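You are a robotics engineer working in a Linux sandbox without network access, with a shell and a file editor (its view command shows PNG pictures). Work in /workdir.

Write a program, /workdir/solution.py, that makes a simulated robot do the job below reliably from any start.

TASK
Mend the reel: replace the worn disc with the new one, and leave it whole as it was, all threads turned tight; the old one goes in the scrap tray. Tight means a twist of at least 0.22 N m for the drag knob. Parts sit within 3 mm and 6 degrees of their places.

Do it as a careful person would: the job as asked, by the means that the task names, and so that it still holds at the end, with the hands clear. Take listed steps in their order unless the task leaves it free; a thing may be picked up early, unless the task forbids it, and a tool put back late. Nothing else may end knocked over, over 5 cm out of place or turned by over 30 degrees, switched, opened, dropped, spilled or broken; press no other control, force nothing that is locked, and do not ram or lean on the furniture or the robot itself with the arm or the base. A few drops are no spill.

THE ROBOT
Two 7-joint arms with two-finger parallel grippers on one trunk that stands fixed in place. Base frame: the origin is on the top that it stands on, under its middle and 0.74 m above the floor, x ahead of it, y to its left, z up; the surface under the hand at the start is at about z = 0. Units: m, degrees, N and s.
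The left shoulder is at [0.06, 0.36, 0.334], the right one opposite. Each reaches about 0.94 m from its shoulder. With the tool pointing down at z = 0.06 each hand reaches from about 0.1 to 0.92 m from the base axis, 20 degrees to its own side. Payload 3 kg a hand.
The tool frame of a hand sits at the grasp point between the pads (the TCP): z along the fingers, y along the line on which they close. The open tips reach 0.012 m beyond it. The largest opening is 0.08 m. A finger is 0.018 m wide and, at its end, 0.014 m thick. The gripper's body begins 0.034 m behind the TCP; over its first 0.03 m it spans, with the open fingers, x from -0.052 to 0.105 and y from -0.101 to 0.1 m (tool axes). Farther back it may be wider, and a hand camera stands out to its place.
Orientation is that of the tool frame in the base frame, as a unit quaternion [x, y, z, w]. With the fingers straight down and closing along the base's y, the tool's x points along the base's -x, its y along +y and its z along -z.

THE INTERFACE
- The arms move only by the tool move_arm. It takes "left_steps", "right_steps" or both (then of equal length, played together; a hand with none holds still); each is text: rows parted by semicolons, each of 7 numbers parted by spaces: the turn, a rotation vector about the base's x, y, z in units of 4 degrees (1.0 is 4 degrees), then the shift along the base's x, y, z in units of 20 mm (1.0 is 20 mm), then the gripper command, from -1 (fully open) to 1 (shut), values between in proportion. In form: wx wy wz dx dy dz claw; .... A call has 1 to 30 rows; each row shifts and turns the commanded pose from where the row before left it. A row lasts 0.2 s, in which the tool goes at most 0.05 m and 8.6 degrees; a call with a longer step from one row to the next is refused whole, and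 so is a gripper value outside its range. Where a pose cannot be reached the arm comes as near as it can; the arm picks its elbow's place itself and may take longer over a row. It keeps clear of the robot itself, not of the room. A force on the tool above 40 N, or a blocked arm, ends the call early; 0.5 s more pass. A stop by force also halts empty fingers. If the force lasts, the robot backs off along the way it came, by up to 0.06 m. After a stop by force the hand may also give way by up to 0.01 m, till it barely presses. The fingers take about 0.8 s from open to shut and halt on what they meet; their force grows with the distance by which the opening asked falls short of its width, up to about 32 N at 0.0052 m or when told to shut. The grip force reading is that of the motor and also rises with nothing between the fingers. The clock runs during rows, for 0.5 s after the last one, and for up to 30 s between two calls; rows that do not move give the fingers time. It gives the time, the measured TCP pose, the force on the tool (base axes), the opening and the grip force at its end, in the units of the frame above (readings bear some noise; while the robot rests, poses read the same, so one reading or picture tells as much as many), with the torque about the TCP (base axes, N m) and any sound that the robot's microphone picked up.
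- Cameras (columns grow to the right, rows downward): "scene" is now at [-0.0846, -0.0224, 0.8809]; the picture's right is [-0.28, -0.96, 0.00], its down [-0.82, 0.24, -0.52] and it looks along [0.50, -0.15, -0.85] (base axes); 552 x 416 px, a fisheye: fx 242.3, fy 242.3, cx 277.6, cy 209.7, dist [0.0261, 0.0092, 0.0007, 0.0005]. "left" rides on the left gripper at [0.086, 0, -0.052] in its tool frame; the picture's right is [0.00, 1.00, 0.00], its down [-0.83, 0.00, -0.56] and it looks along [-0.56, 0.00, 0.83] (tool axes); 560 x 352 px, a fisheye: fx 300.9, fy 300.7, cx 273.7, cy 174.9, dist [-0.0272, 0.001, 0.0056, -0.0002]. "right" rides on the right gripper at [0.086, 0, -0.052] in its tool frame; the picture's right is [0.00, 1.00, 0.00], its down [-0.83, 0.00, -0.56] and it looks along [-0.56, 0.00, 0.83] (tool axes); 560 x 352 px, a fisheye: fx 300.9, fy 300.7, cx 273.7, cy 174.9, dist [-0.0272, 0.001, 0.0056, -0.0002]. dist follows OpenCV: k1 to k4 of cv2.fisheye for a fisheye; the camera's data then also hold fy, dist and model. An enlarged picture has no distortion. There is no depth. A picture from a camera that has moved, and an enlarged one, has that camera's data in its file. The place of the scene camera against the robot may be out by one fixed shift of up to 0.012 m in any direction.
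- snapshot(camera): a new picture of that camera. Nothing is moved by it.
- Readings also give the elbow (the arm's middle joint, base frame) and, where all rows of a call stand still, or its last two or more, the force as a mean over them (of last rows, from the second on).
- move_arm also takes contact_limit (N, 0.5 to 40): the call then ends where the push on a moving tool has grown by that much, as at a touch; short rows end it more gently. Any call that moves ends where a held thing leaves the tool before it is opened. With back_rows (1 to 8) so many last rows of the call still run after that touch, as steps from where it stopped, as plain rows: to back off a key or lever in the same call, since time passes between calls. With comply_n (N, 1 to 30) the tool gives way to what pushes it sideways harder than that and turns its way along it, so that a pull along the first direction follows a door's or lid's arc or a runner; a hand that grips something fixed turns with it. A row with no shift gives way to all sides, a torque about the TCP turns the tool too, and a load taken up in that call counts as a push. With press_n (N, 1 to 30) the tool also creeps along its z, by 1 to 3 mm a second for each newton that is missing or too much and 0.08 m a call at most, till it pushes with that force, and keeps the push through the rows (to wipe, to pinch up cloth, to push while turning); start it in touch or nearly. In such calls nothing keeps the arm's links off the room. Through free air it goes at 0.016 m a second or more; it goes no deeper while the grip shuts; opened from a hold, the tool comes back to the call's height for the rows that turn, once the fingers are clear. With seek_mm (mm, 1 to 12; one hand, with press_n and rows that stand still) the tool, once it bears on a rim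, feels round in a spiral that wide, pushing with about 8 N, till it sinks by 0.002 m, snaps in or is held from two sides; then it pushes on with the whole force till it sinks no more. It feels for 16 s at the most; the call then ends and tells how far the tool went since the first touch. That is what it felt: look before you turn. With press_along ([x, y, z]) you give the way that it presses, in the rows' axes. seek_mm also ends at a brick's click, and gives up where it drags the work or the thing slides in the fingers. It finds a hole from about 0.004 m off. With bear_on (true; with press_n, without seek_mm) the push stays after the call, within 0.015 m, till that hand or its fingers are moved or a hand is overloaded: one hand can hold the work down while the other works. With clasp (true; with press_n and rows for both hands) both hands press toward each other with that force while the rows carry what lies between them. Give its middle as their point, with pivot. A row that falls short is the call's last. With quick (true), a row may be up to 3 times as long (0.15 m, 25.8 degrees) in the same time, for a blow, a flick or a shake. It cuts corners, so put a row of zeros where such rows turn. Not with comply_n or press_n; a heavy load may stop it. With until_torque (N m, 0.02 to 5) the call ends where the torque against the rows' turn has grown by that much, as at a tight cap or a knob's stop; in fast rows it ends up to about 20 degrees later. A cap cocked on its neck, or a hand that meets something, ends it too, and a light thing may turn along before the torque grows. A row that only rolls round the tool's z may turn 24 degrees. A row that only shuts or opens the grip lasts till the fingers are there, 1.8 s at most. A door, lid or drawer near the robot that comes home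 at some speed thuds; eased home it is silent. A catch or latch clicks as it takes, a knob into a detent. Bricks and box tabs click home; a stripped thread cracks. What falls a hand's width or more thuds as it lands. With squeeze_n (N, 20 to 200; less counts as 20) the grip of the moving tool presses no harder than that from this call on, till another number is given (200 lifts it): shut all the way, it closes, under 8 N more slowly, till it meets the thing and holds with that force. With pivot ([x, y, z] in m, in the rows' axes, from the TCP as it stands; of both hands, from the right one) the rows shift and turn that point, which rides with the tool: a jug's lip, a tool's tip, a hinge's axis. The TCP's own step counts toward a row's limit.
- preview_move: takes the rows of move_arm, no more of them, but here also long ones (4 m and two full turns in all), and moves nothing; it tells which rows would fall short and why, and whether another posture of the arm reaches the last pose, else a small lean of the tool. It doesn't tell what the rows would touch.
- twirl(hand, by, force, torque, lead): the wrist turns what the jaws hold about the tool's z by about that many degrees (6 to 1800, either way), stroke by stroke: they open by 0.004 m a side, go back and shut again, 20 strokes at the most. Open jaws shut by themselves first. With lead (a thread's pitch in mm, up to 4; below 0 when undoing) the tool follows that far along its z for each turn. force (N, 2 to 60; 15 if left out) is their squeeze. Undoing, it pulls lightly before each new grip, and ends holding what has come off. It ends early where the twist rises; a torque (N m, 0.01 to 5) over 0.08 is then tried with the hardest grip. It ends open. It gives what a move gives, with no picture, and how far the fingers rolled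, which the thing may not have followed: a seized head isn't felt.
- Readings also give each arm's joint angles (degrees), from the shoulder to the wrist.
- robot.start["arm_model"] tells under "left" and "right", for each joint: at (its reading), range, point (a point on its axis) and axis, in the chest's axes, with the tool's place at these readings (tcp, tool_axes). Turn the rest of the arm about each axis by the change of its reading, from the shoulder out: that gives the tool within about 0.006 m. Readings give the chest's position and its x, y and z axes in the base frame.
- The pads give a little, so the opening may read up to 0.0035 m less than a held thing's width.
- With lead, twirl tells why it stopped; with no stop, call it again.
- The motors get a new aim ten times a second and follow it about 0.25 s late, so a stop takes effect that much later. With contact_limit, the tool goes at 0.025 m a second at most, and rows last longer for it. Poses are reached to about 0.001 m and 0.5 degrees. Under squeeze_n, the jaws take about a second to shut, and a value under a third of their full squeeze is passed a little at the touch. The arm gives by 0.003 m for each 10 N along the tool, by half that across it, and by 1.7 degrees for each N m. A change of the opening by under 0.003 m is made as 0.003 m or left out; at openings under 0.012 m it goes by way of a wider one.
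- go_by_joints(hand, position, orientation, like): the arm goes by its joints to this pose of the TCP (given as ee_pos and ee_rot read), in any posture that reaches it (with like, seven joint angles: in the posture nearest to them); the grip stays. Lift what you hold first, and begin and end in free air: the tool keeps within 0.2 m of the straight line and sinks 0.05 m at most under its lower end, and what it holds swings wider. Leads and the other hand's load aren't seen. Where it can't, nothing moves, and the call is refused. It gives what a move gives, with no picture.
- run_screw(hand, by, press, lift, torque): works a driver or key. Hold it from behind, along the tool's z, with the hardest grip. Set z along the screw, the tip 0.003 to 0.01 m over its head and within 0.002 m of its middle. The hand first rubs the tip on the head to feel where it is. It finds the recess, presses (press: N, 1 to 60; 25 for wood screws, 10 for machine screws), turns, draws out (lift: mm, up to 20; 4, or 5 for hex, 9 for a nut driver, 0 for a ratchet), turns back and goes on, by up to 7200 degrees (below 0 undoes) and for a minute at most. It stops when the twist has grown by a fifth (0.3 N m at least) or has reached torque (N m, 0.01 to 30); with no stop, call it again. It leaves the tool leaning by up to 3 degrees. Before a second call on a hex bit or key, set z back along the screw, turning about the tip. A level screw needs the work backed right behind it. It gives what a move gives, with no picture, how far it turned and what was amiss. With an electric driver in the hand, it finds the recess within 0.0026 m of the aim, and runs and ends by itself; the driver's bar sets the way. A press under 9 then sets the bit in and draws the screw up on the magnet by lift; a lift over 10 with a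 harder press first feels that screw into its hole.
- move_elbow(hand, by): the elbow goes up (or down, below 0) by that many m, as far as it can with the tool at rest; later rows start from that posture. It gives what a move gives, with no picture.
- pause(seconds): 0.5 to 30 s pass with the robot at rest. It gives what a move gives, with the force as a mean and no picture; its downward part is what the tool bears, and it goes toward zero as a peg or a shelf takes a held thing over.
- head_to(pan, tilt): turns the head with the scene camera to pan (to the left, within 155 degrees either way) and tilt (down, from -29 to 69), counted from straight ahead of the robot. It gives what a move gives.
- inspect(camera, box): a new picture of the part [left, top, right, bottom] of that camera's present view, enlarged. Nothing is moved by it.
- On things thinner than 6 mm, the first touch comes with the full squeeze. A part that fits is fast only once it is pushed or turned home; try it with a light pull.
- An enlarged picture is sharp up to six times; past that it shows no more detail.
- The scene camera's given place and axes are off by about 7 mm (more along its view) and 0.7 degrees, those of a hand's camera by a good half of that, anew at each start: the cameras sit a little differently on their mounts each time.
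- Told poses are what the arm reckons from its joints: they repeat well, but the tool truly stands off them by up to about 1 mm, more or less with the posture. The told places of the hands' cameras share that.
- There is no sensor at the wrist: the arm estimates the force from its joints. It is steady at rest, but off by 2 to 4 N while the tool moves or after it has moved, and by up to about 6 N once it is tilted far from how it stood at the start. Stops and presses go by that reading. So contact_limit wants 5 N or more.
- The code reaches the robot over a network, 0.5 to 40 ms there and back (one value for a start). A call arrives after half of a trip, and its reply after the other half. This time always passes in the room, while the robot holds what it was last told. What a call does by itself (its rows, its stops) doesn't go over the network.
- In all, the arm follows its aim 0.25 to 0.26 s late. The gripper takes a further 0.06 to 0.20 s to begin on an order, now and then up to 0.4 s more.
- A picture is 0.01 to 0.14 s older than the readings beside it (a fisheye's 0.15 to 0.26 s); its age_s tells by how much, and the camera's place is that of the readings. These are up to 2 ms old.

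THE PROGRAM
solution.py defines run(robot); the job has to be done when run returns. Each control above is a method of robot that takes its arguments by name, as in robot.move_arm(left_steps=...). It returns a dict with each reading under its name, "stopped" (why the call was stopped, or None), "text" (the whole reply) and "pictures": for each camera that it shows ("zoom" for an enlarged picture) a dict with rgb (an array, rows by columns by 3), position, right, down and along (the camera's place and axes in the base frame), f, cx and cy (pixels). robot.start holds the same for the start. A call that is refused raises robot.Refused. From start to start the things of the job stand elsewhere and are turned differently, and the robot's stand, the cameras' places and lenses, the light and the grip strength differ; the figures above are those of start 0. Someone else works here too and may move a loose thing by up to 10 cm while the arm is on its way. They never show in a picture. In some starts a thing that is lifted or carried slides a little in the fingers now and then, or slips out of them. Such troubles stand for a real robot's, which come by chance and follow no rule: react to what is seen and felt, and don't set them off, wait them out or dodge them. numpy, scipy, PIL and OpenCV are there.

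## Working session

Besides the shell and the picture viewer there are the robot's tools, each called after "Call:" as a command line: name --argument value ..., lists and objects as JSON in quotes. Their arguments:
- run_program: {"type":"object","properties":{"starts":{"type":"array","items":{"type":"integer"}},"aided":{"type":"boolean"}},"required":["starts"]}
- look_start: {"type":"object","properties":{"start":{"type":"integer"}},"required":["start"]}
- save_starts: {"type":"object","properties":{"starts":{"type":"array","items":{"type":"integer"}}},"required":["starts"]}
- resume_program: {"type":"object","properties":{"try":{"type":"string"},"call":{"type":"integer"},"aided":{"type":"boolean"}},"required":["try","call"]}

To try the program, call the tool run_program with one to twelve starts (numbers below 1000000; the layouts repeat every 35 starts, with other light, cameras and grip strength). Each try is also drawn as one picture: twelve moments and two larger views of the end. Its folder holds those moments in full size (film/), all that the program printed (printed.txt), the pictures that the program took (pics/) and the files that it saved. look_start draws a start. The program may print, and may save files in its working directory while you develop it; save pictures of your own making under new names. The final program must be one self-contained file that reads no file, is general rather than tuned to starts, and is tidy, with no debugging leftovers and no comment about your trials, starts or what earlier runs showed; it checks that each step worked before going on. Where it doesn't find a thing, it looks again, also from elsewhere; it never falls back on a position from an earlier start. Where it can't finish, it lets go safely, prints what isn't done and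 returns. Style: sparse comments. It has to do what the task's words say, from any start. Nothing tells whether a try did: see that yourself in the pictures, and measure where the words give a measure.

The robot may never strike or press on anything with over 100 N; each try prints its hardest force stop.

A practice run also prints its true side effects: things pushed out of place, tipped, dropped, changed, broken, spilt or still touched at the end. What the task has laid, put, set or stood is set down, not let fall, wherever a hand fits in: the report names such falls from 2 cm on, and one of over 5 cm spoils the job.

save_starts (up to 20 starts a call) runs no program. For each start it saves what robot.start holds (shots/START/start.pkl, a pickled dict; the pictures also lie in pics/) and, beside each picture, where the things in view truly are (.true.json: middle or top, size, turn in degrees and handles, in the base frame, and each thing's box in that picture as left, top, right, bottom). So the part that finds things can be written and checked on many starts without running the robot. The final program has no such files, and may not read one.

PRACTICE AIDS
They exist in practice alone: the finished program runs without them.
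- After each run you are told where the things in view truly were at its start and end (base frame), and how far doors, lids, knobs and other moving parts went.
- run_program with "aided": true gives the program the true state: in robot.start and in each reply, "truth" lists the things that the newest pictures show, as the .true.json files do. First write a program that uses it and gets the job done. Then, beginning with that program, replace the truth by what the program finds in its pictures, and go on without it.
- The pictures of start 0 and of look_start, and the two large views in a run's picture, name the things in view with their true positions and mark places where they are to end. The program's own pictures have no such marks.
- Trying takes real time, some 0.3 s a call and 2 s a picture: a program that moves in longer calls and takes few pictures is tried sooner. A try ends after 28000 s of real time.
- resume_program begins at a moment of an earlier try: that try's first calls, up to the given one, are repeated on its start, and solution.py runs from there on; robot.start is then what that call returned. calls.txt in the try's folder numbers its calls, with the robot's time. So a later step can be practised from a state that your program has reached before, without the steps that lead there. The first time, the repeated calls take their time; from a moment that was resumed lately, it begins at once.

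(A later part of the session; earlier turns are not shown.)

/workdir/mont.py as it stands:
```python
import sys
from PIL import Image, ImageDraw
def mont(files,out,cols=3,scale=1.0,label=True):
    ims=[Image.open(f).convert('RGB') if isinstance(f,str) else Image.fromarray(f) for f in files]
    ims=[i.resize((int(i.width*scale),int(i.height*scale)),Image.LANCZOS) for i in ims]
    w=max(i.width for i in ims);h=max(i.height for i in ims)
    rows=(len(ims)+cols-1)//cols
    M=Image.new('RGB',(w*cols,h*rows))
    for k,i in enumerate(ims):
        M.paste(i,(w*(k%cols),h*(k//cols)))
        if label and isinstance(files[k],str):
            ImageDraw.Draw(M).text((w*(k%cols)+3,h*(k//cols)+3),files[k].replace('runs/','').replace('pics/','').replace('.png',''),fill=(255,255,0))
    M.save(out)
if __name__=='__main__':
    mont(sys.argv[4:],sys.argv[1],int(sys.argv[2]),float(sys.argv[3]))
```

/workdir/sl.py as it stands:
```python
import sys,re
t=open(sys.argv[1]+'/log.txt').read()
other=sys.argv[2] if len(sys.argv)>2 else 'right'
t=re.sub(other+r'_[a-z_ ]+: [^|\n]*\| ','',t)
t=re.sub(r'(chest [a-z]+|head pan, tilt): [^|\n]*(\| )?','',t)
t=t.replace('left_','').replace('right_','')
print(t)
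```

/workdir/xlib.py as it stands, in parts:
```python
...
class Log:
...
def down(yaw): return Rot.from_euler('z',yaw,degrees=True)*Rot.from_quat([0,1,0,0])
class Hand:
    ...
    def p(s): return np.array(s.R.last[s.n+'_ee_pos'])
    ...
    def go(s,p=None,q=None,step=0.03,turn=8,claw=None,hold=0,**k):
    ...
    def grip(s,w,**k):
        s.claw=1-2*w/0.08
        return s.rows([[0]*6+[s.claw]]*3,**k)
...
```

```bash
cd /workdir; cat runs/004_start6/printed.txt
```

```text
3 above 8.4 [0.2688, -0.0503, 0.1701] [-150.3   -0.3    0.2] [-0.4, 0.2, 0.2] [0.12, -0.13, 0.0] 0.0799 0.0 None
4 zero 9.1 [0.2693, -0.0502, 0.1701] [-150.    -0.2    0.2] [-0.4, -0.4, 0.8] [0.18, -0.11, -0.02] 0.0799 0.1 None
5 zero 9.8 [0.2693, -0.0502, 0.1702] [-150.    -0.2    0.2] [-0.4, -0.4, 0.8] [0.18, -0.11, -0.02] 0.0799 0.0 None
6 zero 10.5 [0.2693, -0.0502, 0.1702] [-150.    -0.2    0.2] [-0.5, -0.5, 0.7] [0.19, -0.12, -0.02] 0.0799 0.1 None
7 +0.3x 11.3 [0.2693, -0.0502, 0.1702] [-150.    -0.2    0.2] [-0.5, -0.5, 0.9] [0.18, -0.12, -0.02] 0.0799 0.0 None
8 +0.3x 12.0 [0.2693, -0.0502, 0.1701] [-150.    -0.2    0.2] [-0.5, -0.4, 0.7] [0.18, -0.12, -0.02] 0.0799 0.0 None
9 +0.3x 12.7 [0.2704, -0.0504, 0.1701] [-150.    -0.2    0.2] [-0.9, -0.1, 0.5] [0.1, -0.11, -0.06] 0.0799 0.0 None
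10 +0.3x 13.4 [0.2703, -0.0505, 0.1701] [-150.    -0.2    0.2] [-0.8, -0.1, 0.5] [0.1, -0.1, -0.06] 0.0799 0.1 None
11 +0.3x 14.1 [0.2703, -0.0505, 0.1701] [-150.    -0.2    0.2] [-0.9, -0.1, 0.5] [0.1, -0.12, -0.06] 0.0799 0.1 None
12 +0.3x 14.9 [0.2715, -0.0505, 0.17] [-150.    -0.2    0.2] [-1.5, 0.4, 0.0] [0.06, -0.23, -0.08] 0.0799 0.1 None
13 -0.3x 15.6 [0.2714, -0.0505, 0.17] [-150.    -0.2    0.2] [-1.5, 0.3, 0.0] [0.07, -0.23, -0.08] 0.0799 0.1 None
14 -0.3x 16.3 [0.2704, -0.0507, 0.1704] [-150.    -0.2    0.2] [-1.2, 0.0, 0.2] [0.09, -0.15, 0.0] 0.0799 0.1 None
15 -0.3x 17.0 [0.2705, -0.0507, 0.1704] [-150.    -0.2    0.2] [-1.1, 0.1, 0.1] [0.09, -0.15, 0.0] 0.0799 0.1 None
16 -0.3x 17.7 [0.2705, -0.0507, 0.1704] [-150.    -0.2    0.2] [-1.1, 0.0, 0.2] [0.09, -0.14, 0.0] 0.0799 0.1 None
17 -0.3x 18.5 [0.2691, -0.0505, 0.1701] [-150.    -0.2    0.2] [-1.2, -0.1, -0.1] [0.21, -0.07, -0.08] 0.0799 0.0 None
18 -0.3x 19.2 [0.2692, -0.0505, 0.1701] [-150.    -0.2    0.2] [-1.2, -0.1, -0.1] [0.21, -0.07, -0.08] 0.0799 0.1 None
19 down 20.9 [0.27, -0.0497, 0.1173] [-1.5e+02 -1.0e-01 -2.0e-01] [-1.7, -0.1, 0.5] [0.09, -0.26, -0.01] 0.054 0.1 None
20 shut 22.6 [0.2701, -0.0499, 0.1174] [-1.5e+02 -1.0e-01 -2.0e-01] [-1.6, -0.3, 0.7] [0.09, -0.21, -0.05] 0.0397 23.0 None
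21 turned 25.5 [0.2693, -0.0504, 0.1179] [30.3  0.1  0.3] [-2.9, -0.4, 0.3] [0.15, 0.06, 0.09] 0.0397 22.3 None
22 tug 26.9 [0.2693, -0.0503, 0.1179] [30.3  0.1  0.2] [-2.1, -5.1, -5.7] [0.14, 0.06, 0.1] 0.0397 22.4 None
{'name': 'drag knob', 'centre': [0.27, -0.05, 0.11], 'size': [0.042, 0.04, 0.023], 'yaw': 90.0, 'tilt': 0, 'foot_top_z': [0.098, 0.121]}
25 open 29.5 [0.2693, -0.0503, 0.1178] [30.5  0.1  0.3] [0.2, -0.7, 0.4] [0.22, 0.02, 0.09] 0.0537 0.1 None
26 back 32.0 [0.2701, -0.05, 0.1182] [-1.503e+02 -2.000e-01  1.000e-01] [0.5, -0.2, -0.6] [0.11, -0.1, 0.13] 0.0537 0.0 None
27 shut 33.8 [0.27, -0.0499, 0.1182] [-149.9   -0.2    0.2] [0.3, 0.9, -0.5] [-0.12, -0.11, 0.17] 0.0397 22.9 None
28 turned 37.5 [0.2695, -0.0503, 0.1185] [30.  0. -0.] [0.0, -1.2, -2.1] [0.12, -0.25, -0.18] 0.0397 23.0 None
29 tug 38.8 [0.2695, -0.0503, 0.1185] [30.   0.1 -0. ] [1.6, -3.8, -10.2] [0.06, -0.24, -0.19] 0.0397 23.2 None
{'name': 'drag knob', 'centre': [0.27, -0.05, 0.11], 'size': [0.042, 0.04, 0.023], 'yaw': -89.0, 'tilt': 0, 'foot_top_z': [0.099, 0.122]}
32 open 41.8 [0.2701, -0.05, 0.1194] [30.   0.1 -0. ] [0.6, 0.7, -0.9] [-0.04, -0.13, 0.01] 0.0537 0.3 None
33 back 44.3 [0.27, -0.0503, 0.1193] [-1.503e+02  1.000e-01  1.000e-01] [-0.2, 0.6, -0.4] [0.01, 0.05, -0.07] 0.0537 0.0 None
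34 shut 46.0 [0.27, -0.0501, 0.1193] [-1.499e+02  1.000e-01  1.000e-01] [-0.1, 0.8, 0.2] [-0.05, 0.14, -0.04] 0.0397 23.2 None
35 turned 49.7 [0.2697, -0.0502, 0.1198] [30.  -0.1 -0.1] [-0.1, -1.5, -4.3] [0.01, -0.13, -0.07] 0.0397 23.1 None
36 tug 51.0 [0.2697, -0.0502, 0.1198] [30.  -0.1 -0.1] [0.4, -2.8, -9.4] [-0.02, -0.17, -0.08] 0.0397 22.7 None
{'name': 'drag knob', 'centre': [0.27, -0.05, 0.111], 'size': [0.042, 0.04, 0.023], 'yaw': 90.0, 'tilt': 0, 'foot_top_z': [0.099, 0.122]}
39 open 54.5 [0.2696, -0.05, 0.1185] [30.  -0.1  0. ] [-0.5, 0.0, -0.8] [0.04, -0.08, 0.03] 0.0537 0.0 None
40 back 57.0 [0.27, -0.0498, 0.1205] [-1.502e+02  1.000e-01 -0.000e+00] [0.9, 0.2, -0.9] [0.02, 0.06, -0.09] 0.0537 0.1 None
41 shut 58.7 [0.2701, -0.0499, 0.1205] [-1.5e+02  1.0e-01 -0.0e+00] [0.2, -0.5, -0.7] [0.11, -0.11, -0.08] 0.0397 23.7 None
42 turned 62.4 [0.2693, -0.0503, 0.1209] [30.  -0.1  0.1] [0.7, -1.0, -3.5] [0.02, 0.19, -0.02] 0.0397 23.3 None
43 tug 63.7 [0.2693, -0.0503, 0.1209] [30.  -0.1  0.1] [1.3, -2.2, -8.8] [-0.01, 0.16, -0.03] 0.0397 23.5 None
{'name': 'drag knob', 'centre': [0.27, -0.05, 0.111], 'size': [0.042, 0.04, 0.023], 'yaw': -90.0, 'tilt': 0, 'foot_top_z': [0.1, 0.123]}
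46 open 67.1 [0.2693, -0.0503, 0.1196] [29.9  0.   0.1] [0.1, 0.7, 0.7] [0.02, 0.05, -0.08] 0.0537 0.1 None
47 back 69.7 [0.2705, -0.0497, 0.1218] [-1.502e+02  1.000e-01  2.000e-01] [-0.2, -0.6, -0.9] [0.0, 0.15, 0.13] 0.0537 0.0 None
48 shut 71.4 [0.2703, -0.05, 0.1218] [-1.5e+02  1.0e-01  2.0e-01] [0.0, 0.3, -1.0] [-0.02, 0.13, 0.11] 0.0397 22.9 None
49 turned 75.1 [0.2695, -0.0501, 0.1224] [30.   0.1 -0. ] [0.5, 0.0, -0.1] [0.03, 0.01, -0.18] 0.0397 22.5 None
50 tug 76.4 [0.2695, -0.0501, 0.1224] [30.   0.1 -0. ] [1.7, -2.6, -8.0] [-0.02, -0.02, -0.18] 0.0397 22.5 None
{'name': 'drag knob', 'centre': [0.27, -0.05, 0.112], 'size': [0.042, 0.04, 0.023], 'yaw': 90.0, 'tilt': 0, 'foot_top_z': [0.1, 0.123]}
53 open 79.4 [0.2698, -0.0496, 0.1225] [30.   0.1 -0. ] [0.0, 0.8, 0.4] [-0.03, 0.08, 0.04] 0.0537 0.1 None
54 back 81.9 [0.2698, -0.0498, 0.1223] [-1.503e+02 -0.000e+00 -1.000e-01] [0.0, -0.1, -0.8] [0.05, -0.06, 0.01] 0.0537 0.0 None
55 shut 83.6 [0.2698, -0.0499, 0.1228] [-1.499e+02 -0.000e+00 -1.000e-01] [0.4, -0.4, -1.0] [-0.01, 0.01, -0.06] 0.0397 21.9 None
56 turned 86.6 [0.2695, -0.0501, 0.1232] [30.   0.   0.1] [0.2, -0.1, 0.1] [0.13, 0.01, 0.08] 0.0397 22.6 None
57 tug 87.9 [0.2695, -0.05, 0.1232] [30.   0.   0.1] [1.4, -2.8, -7.8] [0.1, -0.02, 0.1] 0.0397 22.7 None
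{'name': 'drag knob', 'centre': [0.27, -0.05, 0.112], 'size': [0.042, 0.04, 0.023], 'yaw': -90.0, 'tilt': 0, 'foot_top_z': [0.101, 0.124]}
60 open 90.1 [0.2695, -0.0501, 0.1232] [30.   0.   0.1] [-0.5, -0.1, 0.3] [0.15, -0.05, 0.06] 0.0537 0.1 None
61 back 92.7 [0.2699, -0.05, 0.1236] [-1.502e+02  1.000e-01  1.000e-01] [-1.0, 0.2, -0.4] [-0.07, -0.22, 0.03] 0.0537 0.0 None
62 shut 94.4 [0.2699, -0.0499, 0.1236] [-1.499e+02  1.000e-01  1.000e-01] [-0.8, -0.1, -0.4] [-0.04, -0.28, 0.06] 0.0397 22.7 None
63 turned 98.0 [0.2695, -0.0501, 0.124] [29.9 -0.1  0. ] [0.3, 0.2, -1.9] [0.0, -0.04, -0.09] 0.0397 22.9 None
64 tug 99.4 [0.2695, -0.05, 0.1241] [29.9 -0.1 -0.1] [1.7, -2.4, -10.0] [-0.05, -0.07, -0.08] 0.0397 22.8 None
{'name': 'drag knob', 'centre': [0.27, -0.05, 0.113], 'size': [0.042, 0.04, 0.023], 'yaw': 91.0, 'tilt': 0, 'foot_top_z': [0.101, 0.124]}
67 open 102.8 [0.2697, -0.0502, 0.123] [29.9 -0.1  0. ] [0.2, 0.3, -0.5] [0.09, -0.04, -0.02] 0.0537 0.0 None
68 back 105.3 [0.2696, -0.05, 0.125] [-1.506e+02 -0.000e+00 -1.000e-01] [-0.2, 0.1, -0.7] [-0.03, -0.05, -0.24] 0.0537 0.0 None
69 shut 106.8 [0.2697, -0.0499, 0.1249] [-1.502e+02 -0.000e+00 -1.000e-01] [0.1, -1.0, -0.8] [0.04, -0.03, -0.21] 0.0397 23.1 None
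70 turned 109.8 [0.2698, -0.0499, 0.1254] [29.9  0.1  0.2] [-0.5, 0.5, -0.2] [-0.13, -0.03, 0.07] 0.0397 23.0 None
71 tug 111.1 [0.2698, -0.0499, 0.1254] [29.9  0.1  0.2] [0.9, -2.0, -8.1] [-0.18, -0.06, 0.08] 0.0397 23.1 None
{'name': 'drag knob', 'centre': [0.27, -0.05, 0.113], 'size': [0.042, 0.04, 0.023], 'yaw': -89.0, 'tilt': 0, 'foot_top_z': [0.102, 0.125]}
74 open 113.3 [0.2698, -0.0499, 0.1254] [29.9  0.1  0.2] [-0.4, 0.6, -0.4] [-0.12, -0.05, 0.04] 0.0537 0.0 None
75 back 115.9 [0.2701, -0.05, 0.1253] [-1.501e+02  2.000e-01 -1.000e-01] [-1.6, 1.1, -0.1] [0.01, -0.15, -0.14] 0.0537 0.1 None
76 shut 117.6 [0.2702, -0.0499, 0.1253] [-1.501e+02  2.000e-01 -1.000e-01] [-1.8, 1.0, -0.6] [0.03, -0.18, -0.16] 0.0397 23.0 None
77 turned 120.5 [0.2693, -0.0504, 0.1261] [30.3 -0.2  0.1] [-3.3, -0.4, -0.5] [0.04, -0.13, -0.16] 0.0397 22.7 None
78 tug 121.8 [0.2693, -0.0503, 0.1261] [30.3 -0.2  0.1] [-2.6, -5.0, -6.5] [0.0, -0.15, -0.14] 0.0397 22.5 None
{'name': 'drag knob', 'centre': [0.27, -0.05, 0.114], 'size': [0.042, 0.04, 0.023], 'yaw': 91.0, 'tilt': 0, 'foot_top_z': [0.102, 0.125]}
81 open 124.5 [0.2693, -0.0503, 0.126] [30.4 -0.2  0.1] [0.2, 0.1, -0.3] [0.11, -0.19, -0.15] 0.0537 0.1 None
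82 back 127.1 [0.27, -0.0501, 0.1266] [-1.503e+02  2.000e-01 -1.000e-01] [0.5, 0.4, 0.3] [-0.01, 0.17, -0.15] 0.0537 0.1 None
83 shut 128.8 [0.2697, -0.0502, 0.1265] [-1.5e+02  2.0e-01 -1.0e-01] [0.8, 0.2, 0.6] [-0.04, 0.15, -0.12] 0.0397 23.6 None
84 turned 132.5 [0.2698, -0.0502, 0.127] [29.9 -0.2  0.1] [1.2, -0.2, -3.3] [-0.07, -0.06, 0.17] 0.0397 22.5 None
85 tug 133.8 [0.2698, -0.0502, 0.127] [29.9 -0.2  0.1] [1.9, -1.5, -8.5] [-0.09, -0.05, 0.15] 0.0397 22.4 None
{'name': 'drag knob', 'centre': [0.27, -0.05, 0.114], 'size': [0.042, 0.04, 0.023], 'yaw': -89.0, 'tilt': 0, 'foot_top_z': [0.103, 0.126]}
88 open 136.9 [0.27, -0.0501, 0.1277] [29.9 -0.2  0.1] [0.4, 0.3, -0.6] [-0.1, -0.05, 0.05] 0.0537 0.1 None
89 back 139.4 [0.2705, -0.0501, 0.1274] [-150.5    0.2   -0.2] [0.2, 0.4, 0.1] [-0.02, 0.04, -0.2] 0.0537 0.0 None
90 shut 141.1 [0.2705, -0.0499, 0.1273] [-1.5e+02  2.0e-01 -1.0e-01] [0.3, -0.2, 0.0] [0.03, 0.03, -0.19] 0.0397 23.7 None
91 turned 144.0 [0.2695, -0.0505, 0.1278] [30.3 -0.1  0. ] [-3.1, -2.7, -1.6] [-0.03, 0.04, -0.08] 0.0397 23.3 None
92 tug 145.3 [0.2695, -0.0504, 0.1278] [30.3 -0.1  0. ] [-2.0, -4.5, -6.7] [-0.06, 0.04, -0.08] 0.0397 23.6 None
{'name': 'drag knob', 'centre': [0.27, -0.05, 0.115], 'size': [0.042, 0.04, 0.023], 'yaw': 91.0, 'tilt': 0, 'foot_top_z': [0.103, 0.126]}
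95 open 148.0 [0.2695, -0.0504, 0.1278] [30.5 -0.1  0. ] [0.6, 0.7, -0.1] [-0.04, 0.12, -0.04] 0.0537 0.0 None
96 back 150.5 [0.2707, -0.0498, 0.1284] [-1.501e+02  1.000e-01  2.000e-01] [-0.6, 0.6, -1.0] [-0.04, -0.05, 0.05] 0.0537 0.1 None
97 shut 152.3 [0.2697, -0.0501, 0.1286] [-1.501e+02  1.000e-01  2.000e-01] [0.8, -0.1, 0.7] [0.03, 0.12, 0.04] 0.0397 23.1 None
98 turned 155.9 [0.2696, -0.0501, 0.1291] [29.9 -0.1 -0.2] [0.9, 0.9, -0.6] [-0.18, 0.05, 0.13] 0.0397 23.5 None
99 tug 157.3 [0.2696, -0.0501, 0.1291] [29.8 -0.1 -0.2] [2.5, -1.7, -8.5] [-0.24, 0.05, 0.09] 0.0397 23.6 None
{'name': 'drag knob', 'centre': [0.27, -0.05, 0.115], 'size': [0.042, 0.04, 0.023], 'yaw': -89.0, 'tilt': 0, 'foot_top_z': [0.104, 0.127]}
102 open 160.3 [0.2696, -0.0501, 0.1299] [29.8 -0.1 -0.2] [0.8, -0.3, -0.9] [0.09, 0.15, 0.08] 0.0537 0.0 None
103 back 162.8 [0.2707, -0.0502, 0.1295] [-1.503e+02  0.000e+00  1.000e-01] [-0.2, 0.4, -0.5] [0.1, -0.11, -0.01] 0.0537 0.0 None
104 shut 164.5 [0.2696, -0.0503, 0.1295] [-1.498e+02  0.000e+00  1.000e-01] [0.0, 0.2, 0.2] [0.0, 0.05, 0.13] 0.0397 23.4 None
105 turned 167.4 [0.2697, -0.0497, 0.1306] [30.1 -0.2  0.3] [-0.3, -0.5, -1.0] [0.1, -0.25, -0.17] 0.0397 23.9 None
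106 tug 168.8 [0.2699, -0.05, 0.1331] [30.  -0.3  0.2] [-0.1, -0.2, -2.0] [-0.05, -0.14, -0.1] 0.0397 23.2 None
{'name': 'drag knob', 'centre': [0.27, -0.05, 0.119], 'size': [0.042, 0.04, 0.023], 'yaw': 91.0, 'tilt': 0, 'foot_top_z': [0.107, 0.131]}
108 lift 170.5 [0.2697, -0.0494, 0.1635] [30.1 -0.2  0.2] [0.0, 0.9, -2.4] [-0.03, -0.18, -0.2] 0.0397 23.0 None
{'name': 'drag knob', 'centre': [0.27, -0.049, 0.149], 'size': [0.042, 0.04, 0.023], 'yaw': 91.0, 'tilt': 0, 'foot_top_z': [0.137, 0.161]}
```

```bash
cd /workdir; cat >> xlib.py <<'E'
def say(H,t):
    R=H.R; r=R.last; n=H.n; e=(H.q*down(0).inv()).as_euler('zyx',degrees=True)
    print(R.n,t,r['time_s'],r[n+'_ee_pos'],'[%.1f %.1f %.1f]'%tuple(e),r[n+'_ft_force'],r[n+'_ft_torque'],r[n+'_opening'],r[n+'_gripper_force'],r['stopped'] or '')
def tsay(r,*names):
    print('   T',[(t['name'],t['centre'],t['yaw'],t['tilt'],t['foot_top_z']) for t in r['truth'] if t['name'] in names])
E
cat xlib.py > solution.py; cat >> solution.py <<'E'
def run(robot):
    R=Log(robot); L=Hand(R,'left'); L.claw=1
    c=np.array([0.27,-0.05])
    def look(xy,z,yaws,name=None):
        for y in yaws:
            L.go([*xy,z],down(y),hold=2)
            r=R.inspect(camera='left',box=[134,50,414,330])
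        if name: tsay(r,name)
    def put(xy,dz,name,w):
        L.go([*c,0.19])
        R.inspect(camera='left',box=[154,110,394,350])
        L.go([*xy,0.19]); L.go([*xy,dz+0.006],step=0.02)
        L.go([*xy,dz-0.004],step=0.001,contact_limit=5); say(L,'put '+name)
        L.grip(w); L.go([*xy,dz+0.03],step=0.01); L.claw=-1
        look(xy,dz+0.07,[np.degrees((L.q*down(0).inv()).as_rotvec()[2])],name)
        L.go([*xy,0.19]); L.go([*c,0.19])
    def take(z,yaw,w,name):
        L.go([*c,0.15],down(yaw)); L.grip(w); L.go([*c,z],step=0.005,contact_limit=8); say(L,'at '+name)
        L.grip(0,squeeze_n=25); say(L,'shut')
        R.inspect(camera='left',box=[154,110,394,350])
        L.go([*L.p[:2],0.19],step=0.005,contact_limit=15); say(L,'up')
    L.go([*c,0.19],down(-90))
    put([0.30,0.10],0.1635-0.1375,'drag knob',0.06)
    look(c,0.16,[-90,0])
    take(0.101,-90,0.04,'brass collar')
    put([0.30,0.16],0.101-0.087,'brass collar',0.04)
    look(c,0.16,[0,-90])
    take(0.091,-90,0.04,'reel crank')
    put([0.33,0.28],0.091-0.078,'reel crank',0.04)
    look(c,0.16,[0,-90])
    take(0.078,-90,0.05,'line spool')
    put([0.45,0.35],0.078-0.038,'line spool',0.05)
    look(c,0.14,[-180,-90,0],'worn disc')
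    R.inspect(camera='left',box=[200,20,350,170])
    R.inspect(camera='left',box=[200,150,350,300])
    print(R.snapshot(camera='left')['truth'])
E
```

```text
(no output)
```

Call:
resume_program --try "004_start6" --call 108 --aided true

```text
start 6: the program ran to its end; ended at 320 s after 86 calls; force stops 0; side effects: none; picture: runs/005_start6/film.png
truly, at the start (base frame, m): new disc middle [0.242, -0.196, 0.005], turned 130.0 degrees; line spool middle [0.27, -0.05, 0.058], turned -90.0 degrees; reel crank middle [0.27, -0.05, 0.091], turned -90.0 degrees; brass collar middle [0.27, -0.05, 0.092], turned -90.0 degrees; drag knob middle [0.27, -0.05, 0.109], turned -90.0 degrees; scrap top [0.129, 0.121, 0.004], turned -128.0 degrees; leaflet middle [0.508, -0.026, 0.133], turned -98.0 degrees
truly, at the end (base frame, m): new disc middle [0.242, -0.196, 0.005], turned 130.0 degrees; line spool middle [0.45, 0.351, 0.02], turned -90.0 degrees; reel crank middle [0.324, 0.281, 0.013], turned -85.0 degrees; brass collar middle [0.3, 0.159, 0.005], turned -91.0 degrees; drag knob middle [0.301, 0.1, 0.012], turned -29.0 degrees; worn disc middle [0.271, -0.05, 0.033], turned -90.0 degrees; scrap top [0.129, 0.121, 0.004], turned -128.0 degrees; leaflet middle [0.508, -0.026, 0.133], turned -98.0 degrees; scrap tray middle [0.129, 0.121, 0.011], turned -128.0 degrees
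0.3, 0.159, 0.005], -91.0, 0, [0.0, 0.011])]
40 at reel crank 234.4 [0.2709, -0.0502, 0.0912] [-90.0 0.0 -0.5] [0.0, 0.8, 0.2] [-0.11, -0.03, 0.25] 0.0413 0.1 
41 shut 236.1 [0.2703, -0.0502, 0.0912] [-90.1 -0.2 -0.0] [-2.4, -2.3, -0.1] [0.25, -0.08, 0.18] 0.0243 23.2 
43 up 240.7 [0.2706, -0.05, 0.189] [-90.1 -0.2 -0.0] [0.7, 0.4, -2.3] [-0.11, -0.07, -0.21] 0.0243 23.5 
50 put reel crank 263.1 [0.3303, 0.2799, 0.0846] [-90.2 -0.2 -0.3] [0.2, 0.9, -0.3] [-0.06, 0.07, 0.01] 0.0243 23.4 
   T [('reel crank', [0.324, 0.281, 0.013], -85.0, 0, [0.0, 0.026])]
63 at line spool 284.9 [0.2703, -0.0509, 0.0771] [-90.0 -0.2 -0.4] [0.3, 0.8, 0.5] [-0.1, -0.01, 0.2] 0.05 0.1 
64 shut 286.6 [0.2702, -0.0508, 0.0771] [-90.0 -0.2 -0.5] [0.2, 0.6, -0.5] [-0.06, 0.07, 0.07] 0.0321 24.8 
66 up 291.7 [0.2702, -0.0508, 0.1897] [-90.0 -0.2 -0.4] [0.6, 1.1, -3.2] [-0.21, 0.04, -0.2] 0.0321 24.5 
71 put line spool 300.0 [0.4499, 0.3503, 0.0416] [-90.0 -0.2 -0.5] [1.0, 0.5, -2.6] [0.01, 0.13, 0.11] 0.0321 24.1 stopped in row 6 (left hand): the force on the tool changed by as much as was asked; the commanded pose now lies on the row's line, as far along as the tool got
   T [('line spool', [0.45, 0.351, 0.02], -90.0, 0, [0.0, 0.04])]
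   T [('worn disc', [0.271, -0.05, 0.033], -90.0, 0, [0.028, 0.038])]
[{'name': 'new disc', 'centre': [0.242, -0.196, 0.005], 'size': [0.054, 0.054, 0.01], 'yaw': 130.0, 'tilt': 0, 'foot_top_z': [0.0, 0.01]}, {'name': 'line spool', 'centre': [0.45, 0.351, 0.02], 'size': [0.102, 0.099, 0.04], 'yaw': -90.0, 'tilt': 0, 'foot_top_z': [0.0, 0.04]}, {'name': 'reel crank', 'centre': [0.324, 0.281, 0.013], 'size': [0.117, 0.025, 0.026], 'yaw': -85.0, 'tilt': 0, 'foot_top_z': [0.0, 0.026]}, {'name': 'brass collar', 'centre': [0.3, 0.159, 0.005], 'size': [0.021, 0.021, 0.011], 'yaw': -91.0, 'tilt': 0, 'foot_top_z': [0.0, 0.011]}, {'name': 'drag knob', 'centre': [0.301, 0.1, 0.012], 'size': [0.042, 0.04, 0.023], 'yaw': -29.0, 'tilt': 0, 'foot_top_z': [0.0, 0.023]}, {'name': 'worn disc', 'centre': [0.271, -0.05, 0.033], 'size': [0.054, 0.054, 0.01], 'yaw': -90.0, 'tilt': 0, 'foot_top_z': [0.028, 0.038]}, {'name': 'scrap', 'top': [0.129, 0.121, 0.004], 'size': [0.124, 0.094], 'yaw': -128.0}, {'name': 'leaflet', 'centre': [0.508, -0.026, 0.133], 'size': [0.42, 0.193, 0.265], 'yaw': -98.0, 'tilt': 0, 'foot_top_z': [0.0, 0.265]}, {'name': 'scrap tray', 'centre': [0.129, 0.121, 0.011], 'size': [0.13, 0.1, 0.022], 'yaw': -128.0, 'tilt': 0, 'foot_top_z': [0.0, 0.022]}]
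```

```bash
cd /workdir; head -12 runs/005_start6/printed.txt | cut -c1-260; python3 sl.py runs/005_start6 | grep -v TRUTH | sed -n '/^#46 /,/^#54 /p' | cut -c1-420; ls runs/005_start6/pics/*.png | wc -l;  python3 mont.py tmp/m.png 5 0.7 runs/005_start6/pics/*zoom.png
```

```text
6 put drag knob 181.1 [0.3006, 0.0998, 0.0261] [-90.0 0.0 0.2] [1.0, -0.1, -0.1] [0.24, -0.19, 0.03] 0.0397 23.6 stopped in row 9 (left hand): the force on the tool changed by as much as was asked; the commanded pose now lies on the row's line, as far along as
   T [('drag knob', [0.301, 0.1, 0.012], -29.0, 0, [0.0, 0.023])]
19 at brass collar 200.5 [0.2709, -0.0495, 0.1009] [-90.0 -0.2 -0.0] [0.2, 1.0, 0.2] [-0.21, -0.02, 0.2] 0.0392 0.1 
20 shut 202.4 [0.2704, -0.0493, 0.1009] [-90.2 0.0 -0.0] [-0.5, 1.0, 0.2] [-0.19, -0.02, 0.12] 0.0203 22.9 
22 up 206.6 [0.2704, -0.0493, 0.1916] [-90.2 -0.1 -0.1] [0.0, 0.7, -1.4] [-0.04, -0.01, -0.32] 0.0203 23.5 
27 put brass collar 214.2 [0.2999, 0.1599, 0.0137] [-90.2 0.0 -0.0] [0.6, 0.8, -1.0] [-0.03, -0.23, 0.01] 0.0203 23.9 stopped in row 9 (left hand): the force on the tool changed by as much as was asked; the commanded pose now lies on the row's line, as far alo
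   T [('brass collar', [0.3, 0.159, 0.005], -91.0, 0, [0.0, 0.011])]
40 at reel crank 234.4 [0.2709, -0.0502, 0.0912] [-90.0 0.0 -0.5] [0.0, 0.8, 0.2] [-0.11, -0.03, 0.25] 0.0413 0.1 
41 shut 236.1 [0.2703, -0.0502, 0.0912] [-90.1 -0.2 -0.0] [-2.4, -2.3, -0.1] [0.25, -0.08, 0.18] 0.0243 23.2 
43 up 240.7 [0.2706, -0.05, 0.189] [-90.1 -0.2 -0.0] [0.7, 0.4, -2.3] [-0.11, -0.07, -0.21] 0.0243 23.5 
50 put reel crank 263.1 [0.3303, 0.2799, 0.0846] [-90.2 -0.2 -0.3] [0.2, 0.9, -0.3] [-0.06, 0.07, 0.01] 0.0243 23.4 
   T [('reel crank', [0.324, 0.281, 0.013], -85.0, 0, [0.0, 0.026])]
#46 move_arm {'steps': '0.0000 0.0000 0.0000 0.2471 1.3750 0.0000 1.0000; 0.0000 0.0..(12)'}
   stopped=None pics=[]
   time_s: 244.6 | ee_pos: [0.3286, 0.2798, 0.19] | ee_rot: [0.708, 0.706, -0.001, 0.002] | ft_force: [-0.4, 0.1, -1.4] | ft_torque: [0.04, -0.22, 0.0] | opening: 0.0243 | gripper_force: 23.4 | joint angles: [48.7, -43.3, -42.8, 173.7, -38.6, 47.8, -47.3] | elbow: [-0.0119, 0.527, 0.6059] | left joints allow a turn about the tool's z of: [170.0, -160.0] | 
#47 move_arm {'steps': '0.0000 0.0000 0.0000 0.0078 0.0011 -0.9500 1.0000; 0.0000 0...(9)'}
   stopped=None pics=[]
   time_s: 246.3 | ee_pos: [0.3299, 0.2794, 0.0845] | ee_rot: [0.708, 0.706, 0.0, 0.003] | ft_force: [0.2, 1.2, 0.0] | ft_torque: [-0.02, 0.06, 0.06] | opening: 0.0243 | gripper_force: 23.6 | joint angles: [72.1, -10.6, -70.4, 173.8, -45.8, 13.7, -43.2] | elbow: [0.1251, 0.413, 0.6499] | left hand out of reach, approached as far as the arm can: row 6 (row 6: the arm would meet the robot's body; short by 0.008 m and 0
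#48 move_arm {'steps': '0.0000 0.0000 0.0000 0.0001 0.0004 -0.0497 1.0000; 0.0000 0...(30)', 'contact_limit': 5}
   stopped=None pics=[]
   time_s: 252.9 | ee_pos: [0.3303, 0.2799, 0.0846] | ee_rot: [0.708, 0.706, -0.001, 0.003] | ft_force: [0.1, 1.0, -0.3] | ft_torque: [-0.06, 0.05, 0.02] | opening: 0.0243 | gripper_force: 23.7 | joint angles: [72.2, -10.7, -70.5, 173.7, -45.6, 13.8, -43.4] | elbow: [0.1241, 0.414, 0.6501] | left joints allow a turn about the tool's z of: [0.0, -160.0] | 
#49 move_arm {'steps': '0.0000 0.0000 0.0000 0.0001 0.0004 -0.0497 1.0000; 0.0000 0...(30)', 'contact_limit': 5}
   stopped=None pics=[]
   time_s: 259.4 | ee_pos: [0.3303, 0.2799, 0.0846] | ee_rot: [0.708, 0.706, -0.001, 0.003] | ft_force: [0.2, 0.9, -0.3] | ft_torque: [-0.06, 0.06, 0.01] | opening: 0.0243 | gripper_force: 23.6 | joint angles: [72.2, -10.7, -70.5, 173.7, -45.6, 13.8, -43.4] | elbow: [0.1241, 0.414, 0.6501] | left joints allow a turn about the tool's z of: [0.0, -160.0] | 
#50 move_arm {'steps': '0.0000 0.0000 0.0000 0.0001 0.0004 -0.0497 1.0000; 0.0000 0...(16)', 'contact_limit': 5}
   stopped=None pics=[]
   time_s: 263.1 | ee_pos: [0.3303, 0.2799, 0.0846] | ee_rot: [0.708, 0.706, -0.001, 0.003] | ft_force: [0.2, 0.9, -0.3] | ft_torque: [-0.06, 0.07, 0.01] | opening: 0.0243 | gripper_force: 23.4 | joint angles: [72.2, -10.7, -70.5, 173.7, -45.6, 13.8, -43.4] | elbow: [0.1241, 0.414, 0.6501] | left joints allow a turn about the tool's z of: [0.0, -160.0] | 
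#51 move_arm {'steps': '0.0000 0.0000 0.0000 0.0000 0.0000 0.0000 0.0000; 0.0000 0.0..(3)'}
   stopped=None pics=[]
   time_s: 264.4 | ee_pos: [0.3303, 0.2799, 0.0846] | ee_rot: [0.708, 0.706, -0.001, 0.003] | ft_force: [0.2, 0.9, 0.1] | mean force: [0.16, 0.91, 0.01] | ft_torque: [-0.05, 0.06, 0.01] | opening: 0.0402 | gripper_force: 0.1 | joint angles: [72.2, -10.7, -70.5, 173.7, -45.6, 13.8, -43.4] | elbow: [0.1241, 0.414, 0.6501] | left joints allow a turn about the tool's z of: [0.0, -160.0] | 
#52 move_arm {'steps': '0.0000 0.0000 0.0000 -0.0030 0.0010 -0.4160 0.0000; 0.0000 0..(5)'}
   stopped=None pics=[]
   time_s: 265.1 | ee_pos: [0.3303, 0.28, 0.0846] | ee_rot: [0.708, 0.706, -0.001, 0.003] | ft_force: [0.1, 0.9, 0.1] | ft_torque: [-0.06, 0.05, 0.01] | opening: 0.0402 | gripper_force: 0.1 | joint angles: [72.2, -10.6, -70.5, 173.7, -45.6, 13.8, -43.4] | elbow: [0.1241, 0.414, 0.6501] | left hand out of reach, approached as far as the arm can: row 1 (row 1: the arm would meet the robot's body; short by 0.008 m and 0
#53 move_arm {'steps': '0.0811 0.0404 0.0001 -0.0150 0.0000 -0.0800 -1.0000; 0.0000 ..(3)'}
   stopped=None pics=[]
   time_s: 266.3 | ee_pos: [0.3304, 0.2801, 0.0836] | ee_rot: [0.708, 0.706, -0.001, 0.003] | ft_force: [0.7, 1.0, 0.2] | mean force: [0.63, 0.97, 0.17] | ft_torque: [-0.13, -0.02, 0.01] | opening: 0.0799 | gripper_force: 0.0 | joint angles: [72.8, -10.1, -70.9, 173.7, -45.0, 13.2, -43.8] | elbow: [0.126, 0.411, 0.65] | left joints allow a turn about the tool's z of: [0.0, -160.0] | 
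#54 inspect {'camera': 'left', 'box': [134, 50, 414, 330]}
23
```

View /workdir/tmp/m.png

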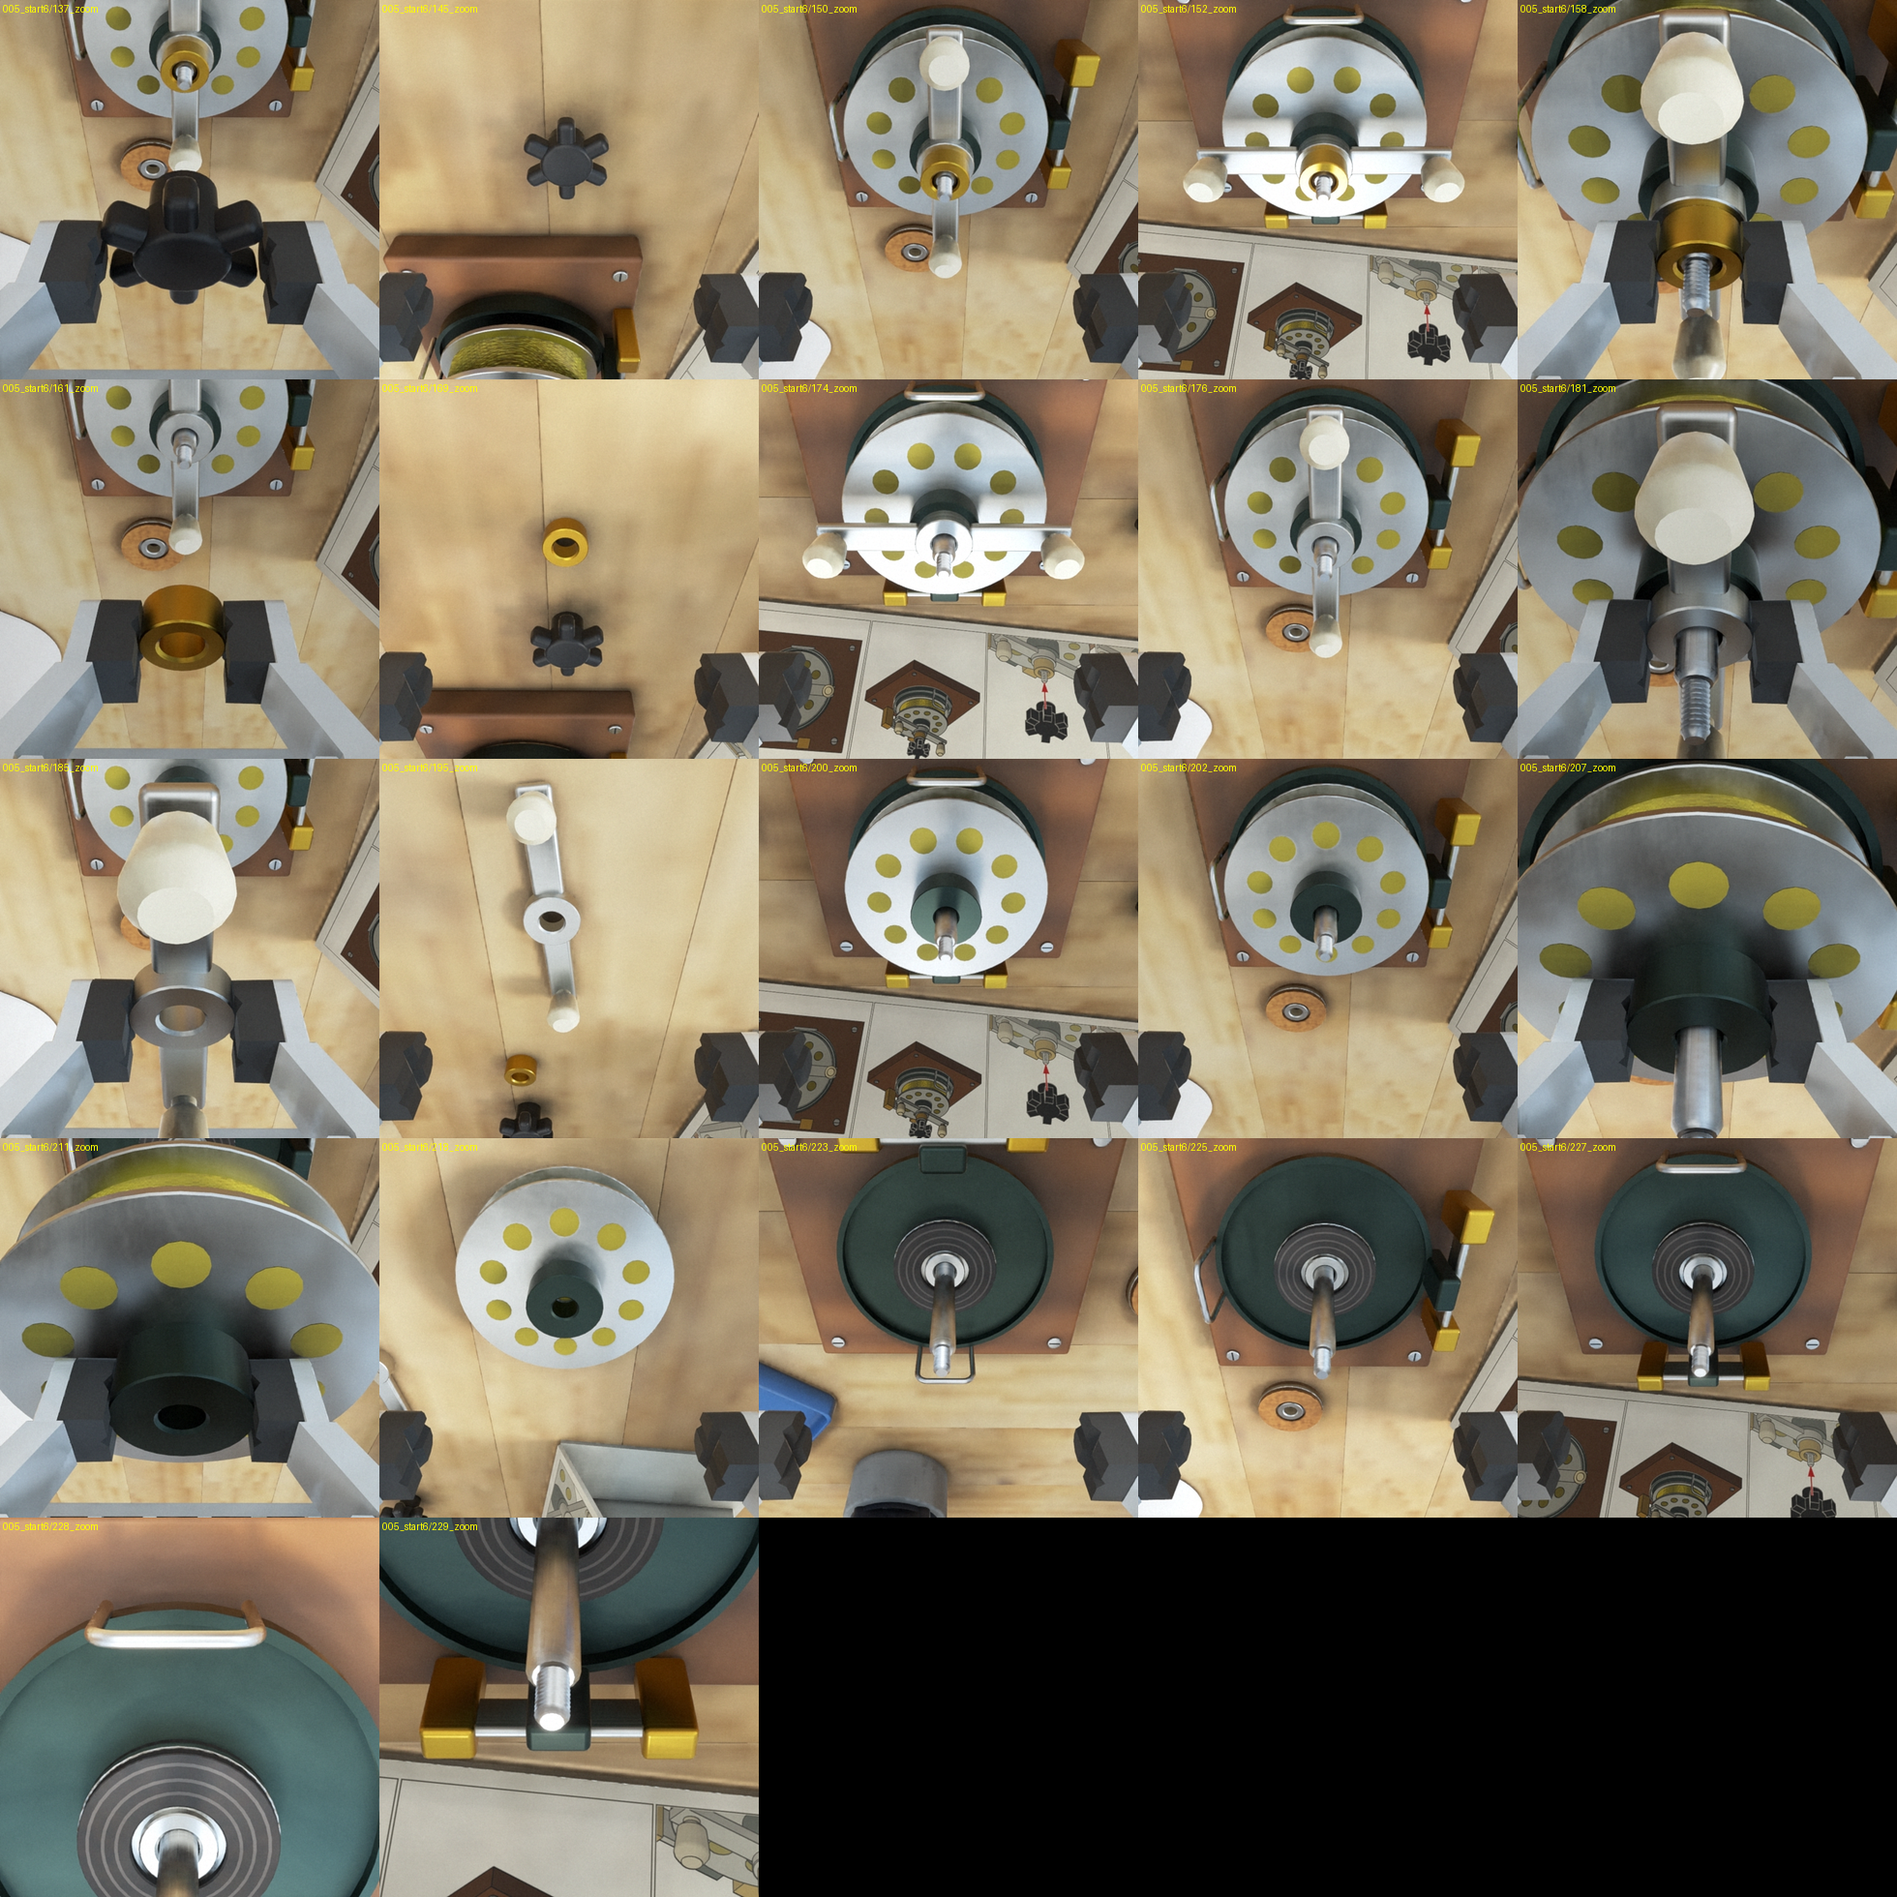

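```bash
cd /workdir; cat xlib.py > solution.py; cat >> solution.py <<'E'
def run(robot):
    R=Log(robot); L=Hand(R,'left'); H=Hand(R,'right')
    L.go([0.6,0.1,0.42]); L.go([0.42,0.10,0.42],down(0),claw=0,hold=3); say(L,'L')
    # right camera looks level along +y
    q=Rot.from_euler('x',56,degrees=True)*down(90)
    H.go([0.45,-0.35,0.5])
    H.go([0.44,-0.22,0.50],q,hold=3); say(H,'H'); print(R.last['text'][-300:])
    R.snapshot(camera='right')
    R.inspect(camera='right',box=[174,75,374,275])
    L.go(None,down(-90),hold=3); say(L,'L')
    R.inspect(camera='right',box=[174,75,374,275])
    L.go(None,down(-180),hold=3); say(L,'L')
    R.inspect(camera='right',box=[174,75,374,275])
E
```

```text
(no output)
```

Call:
run_program --starts '[6]' --aided true

```text
start 6: the program ran to its end; ended at 16 s after 10 calls; force stops 0; side effects: none; picture: runs/006_start6/film.png
truly, at the start (base frame, m): new disc middle [0.242, -0.196, 0.005], turned 130.0 degrees; line spool middle [0.27, -0.05, 0.058], turned -90.0 degrees; reel crank middle [0.27, -0.05, 0.091], turned -90.0 degrees; brass collar middle [0.27, -0.05, 0.092], turned -90.0 degrees; drag knob middle [0.27, -0.05, 0.109], turned -90.0 degrees; scrap top [0.129, 0.121, 0.004], turned -128.0 degrees; leaflet middle [0.508, -0.026, 0.133], turned -98.0 degrees
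truly, at the end (base frame, m): new disc middle [0.242, -0.196, 0.005], turned 130.0 degrees; line spool middle [0.27, -0.05, 0.058], turned -90.0 degrees; reel crank middle [0.27, -0.05, 0.091], turned -90.0 degrees; brass collar middle [0.27, -0.05, 0.092], turned -90.0 degrees; drag knob middle [0.27, -0.05, 0.109], turned -90.0 degrees; scrap top [0.129, 0.121, 0.004], turned -128.0 degrees; leaflet middle [0.508, -0.026, 0.133], turned -98.0 degrees
2 L 3.9 [0.4202, 0.0999, 0.4199] [0.0 0.0 -0.0] [-0.2, 0.9, -0.2] [0.22, -0.12, 0.01] 0.04 0.1 
4 H 9.1 [0.4406, -0.2203, 0.5006] [90.0 0.1 56.1] [1.8, 1.6, -0.7] [0.2, -0.02, 0.09] 0.0799 0.1 
ght_joint angles: [43.3, -41.7, -34.5, 138.6, 35.2, 66.6, -88.1]
right_elbow: [-0.024, -0.5032, 0.6149]
right joints allow a turn about the tool's z of: [220.0, -180.0]
chest position: [-0.0, 0.0001, 0.3341]
chest axes: [[1.0, 0.0, 0.0], [0.0, 1.0, 0.0], [0.0, 0.0, 1.0]]
head pan, tilt: [-7.6, 59.5]
7 L 12.6 [0.4201, 0.0998, 0.4197] [-89.9 0.1 0.1] [0.8, -0.9, 0.3] [0.14, -0.02, 0.1] 0.04 0.0 
9 L 16.2 [0.42, 0.0996, 0.4201] [-179.9 0.2 -0.1] [-0.3, -0.8, -0.2] [0.12, -0.11, -0.15] 0.04 0.1
```

```bash
cd /workdir; cat > vlib.py <<'E'
import json, numpy as np, cv2
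from PIL import Image
from scipy.spatial.transform import Rotation as Rot
def load(f):
    f=f.replace('.png','')
    d=json.load(open(f+'.json'))
    for k in ('position','right','down','along'): d[k]=np.array(d[k])
    d['rgb']=np.array(Image.open(f+'.png').convert('RGB'))
    return d
def proj(d,P):
    c=(np.asarray(P,float)-d['position'])@np.array([d['right'],d['down'],d['along']]).T
    if d.get('model')=='fisheye':
        r=np.hypot(c[...,0],c[...,1])+1e-12; t=np.arctan2(r,c[...,2]); k=d['dist']
        s=t*(1+k[0]*t**2+k[1]*t**4+k[2]*t**6+k[3]*t**8)/r
    else: s=1/c[...,2]
    return np.stack([d['cx']+d['f']*s*c[...,0],d['cy']+d.get('fy',d['f'])*s*c[...,1]],-1)
def ray(d,uv):
    uv=np.asarray(uv,float)
    v=(uv[...,0:1]-d['cx'])/d['f']*d['right']+(uv[...,1:2]-d['cy'])/d['f']*d['down']+d['along']
    return v/np.linalg.norm(v,axis=-1,keepdims=True)
def plane(d,uv,z):
    v=ray(d,uv); return d['position']+v*(z-d['position'][2])/v[...,2:3]
E
python3 - <<'E'
import glob
from vlib import *
from mont import mont
fs=sorted(glob.glob('runs/006_start6/pics/*zoom.png'))
out=[]
for f in fs:
    d=load(f); print(d['position'],d['along'])
    X,Z=np.meshgrid(0.42+np.arange(-300,300)*0.0004,0.42+0.2-np.arange(600)*0.0004)
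    uv=proj(d,np.stack([X,X*0+0.10,Z],-1)).astype(np.float32)
    im=cv2.remap(d['rgb'],uv[...,0],uv[...,1],cv2.INTER_CUBIC)
    for k in range(0,600,50):
        im[k,::3]=(255,0,0); im[::3,k]=(255,0,0)
    cv2.circle(im,(300,500),3,(0,255,0),-1)
    out.append(im)
mont(out,'tmp/m.png',3)
E
```

```text
[ 0.44   -0.3122  0.4586] [-0.0021  1.      0.0066]
[ 0.4399 -0.3123  0.4586] [-0.0017  1.      0.0064]
[ 0.4399 -0.3123  0.4586] [-0.0017  1.      0.0064]
```

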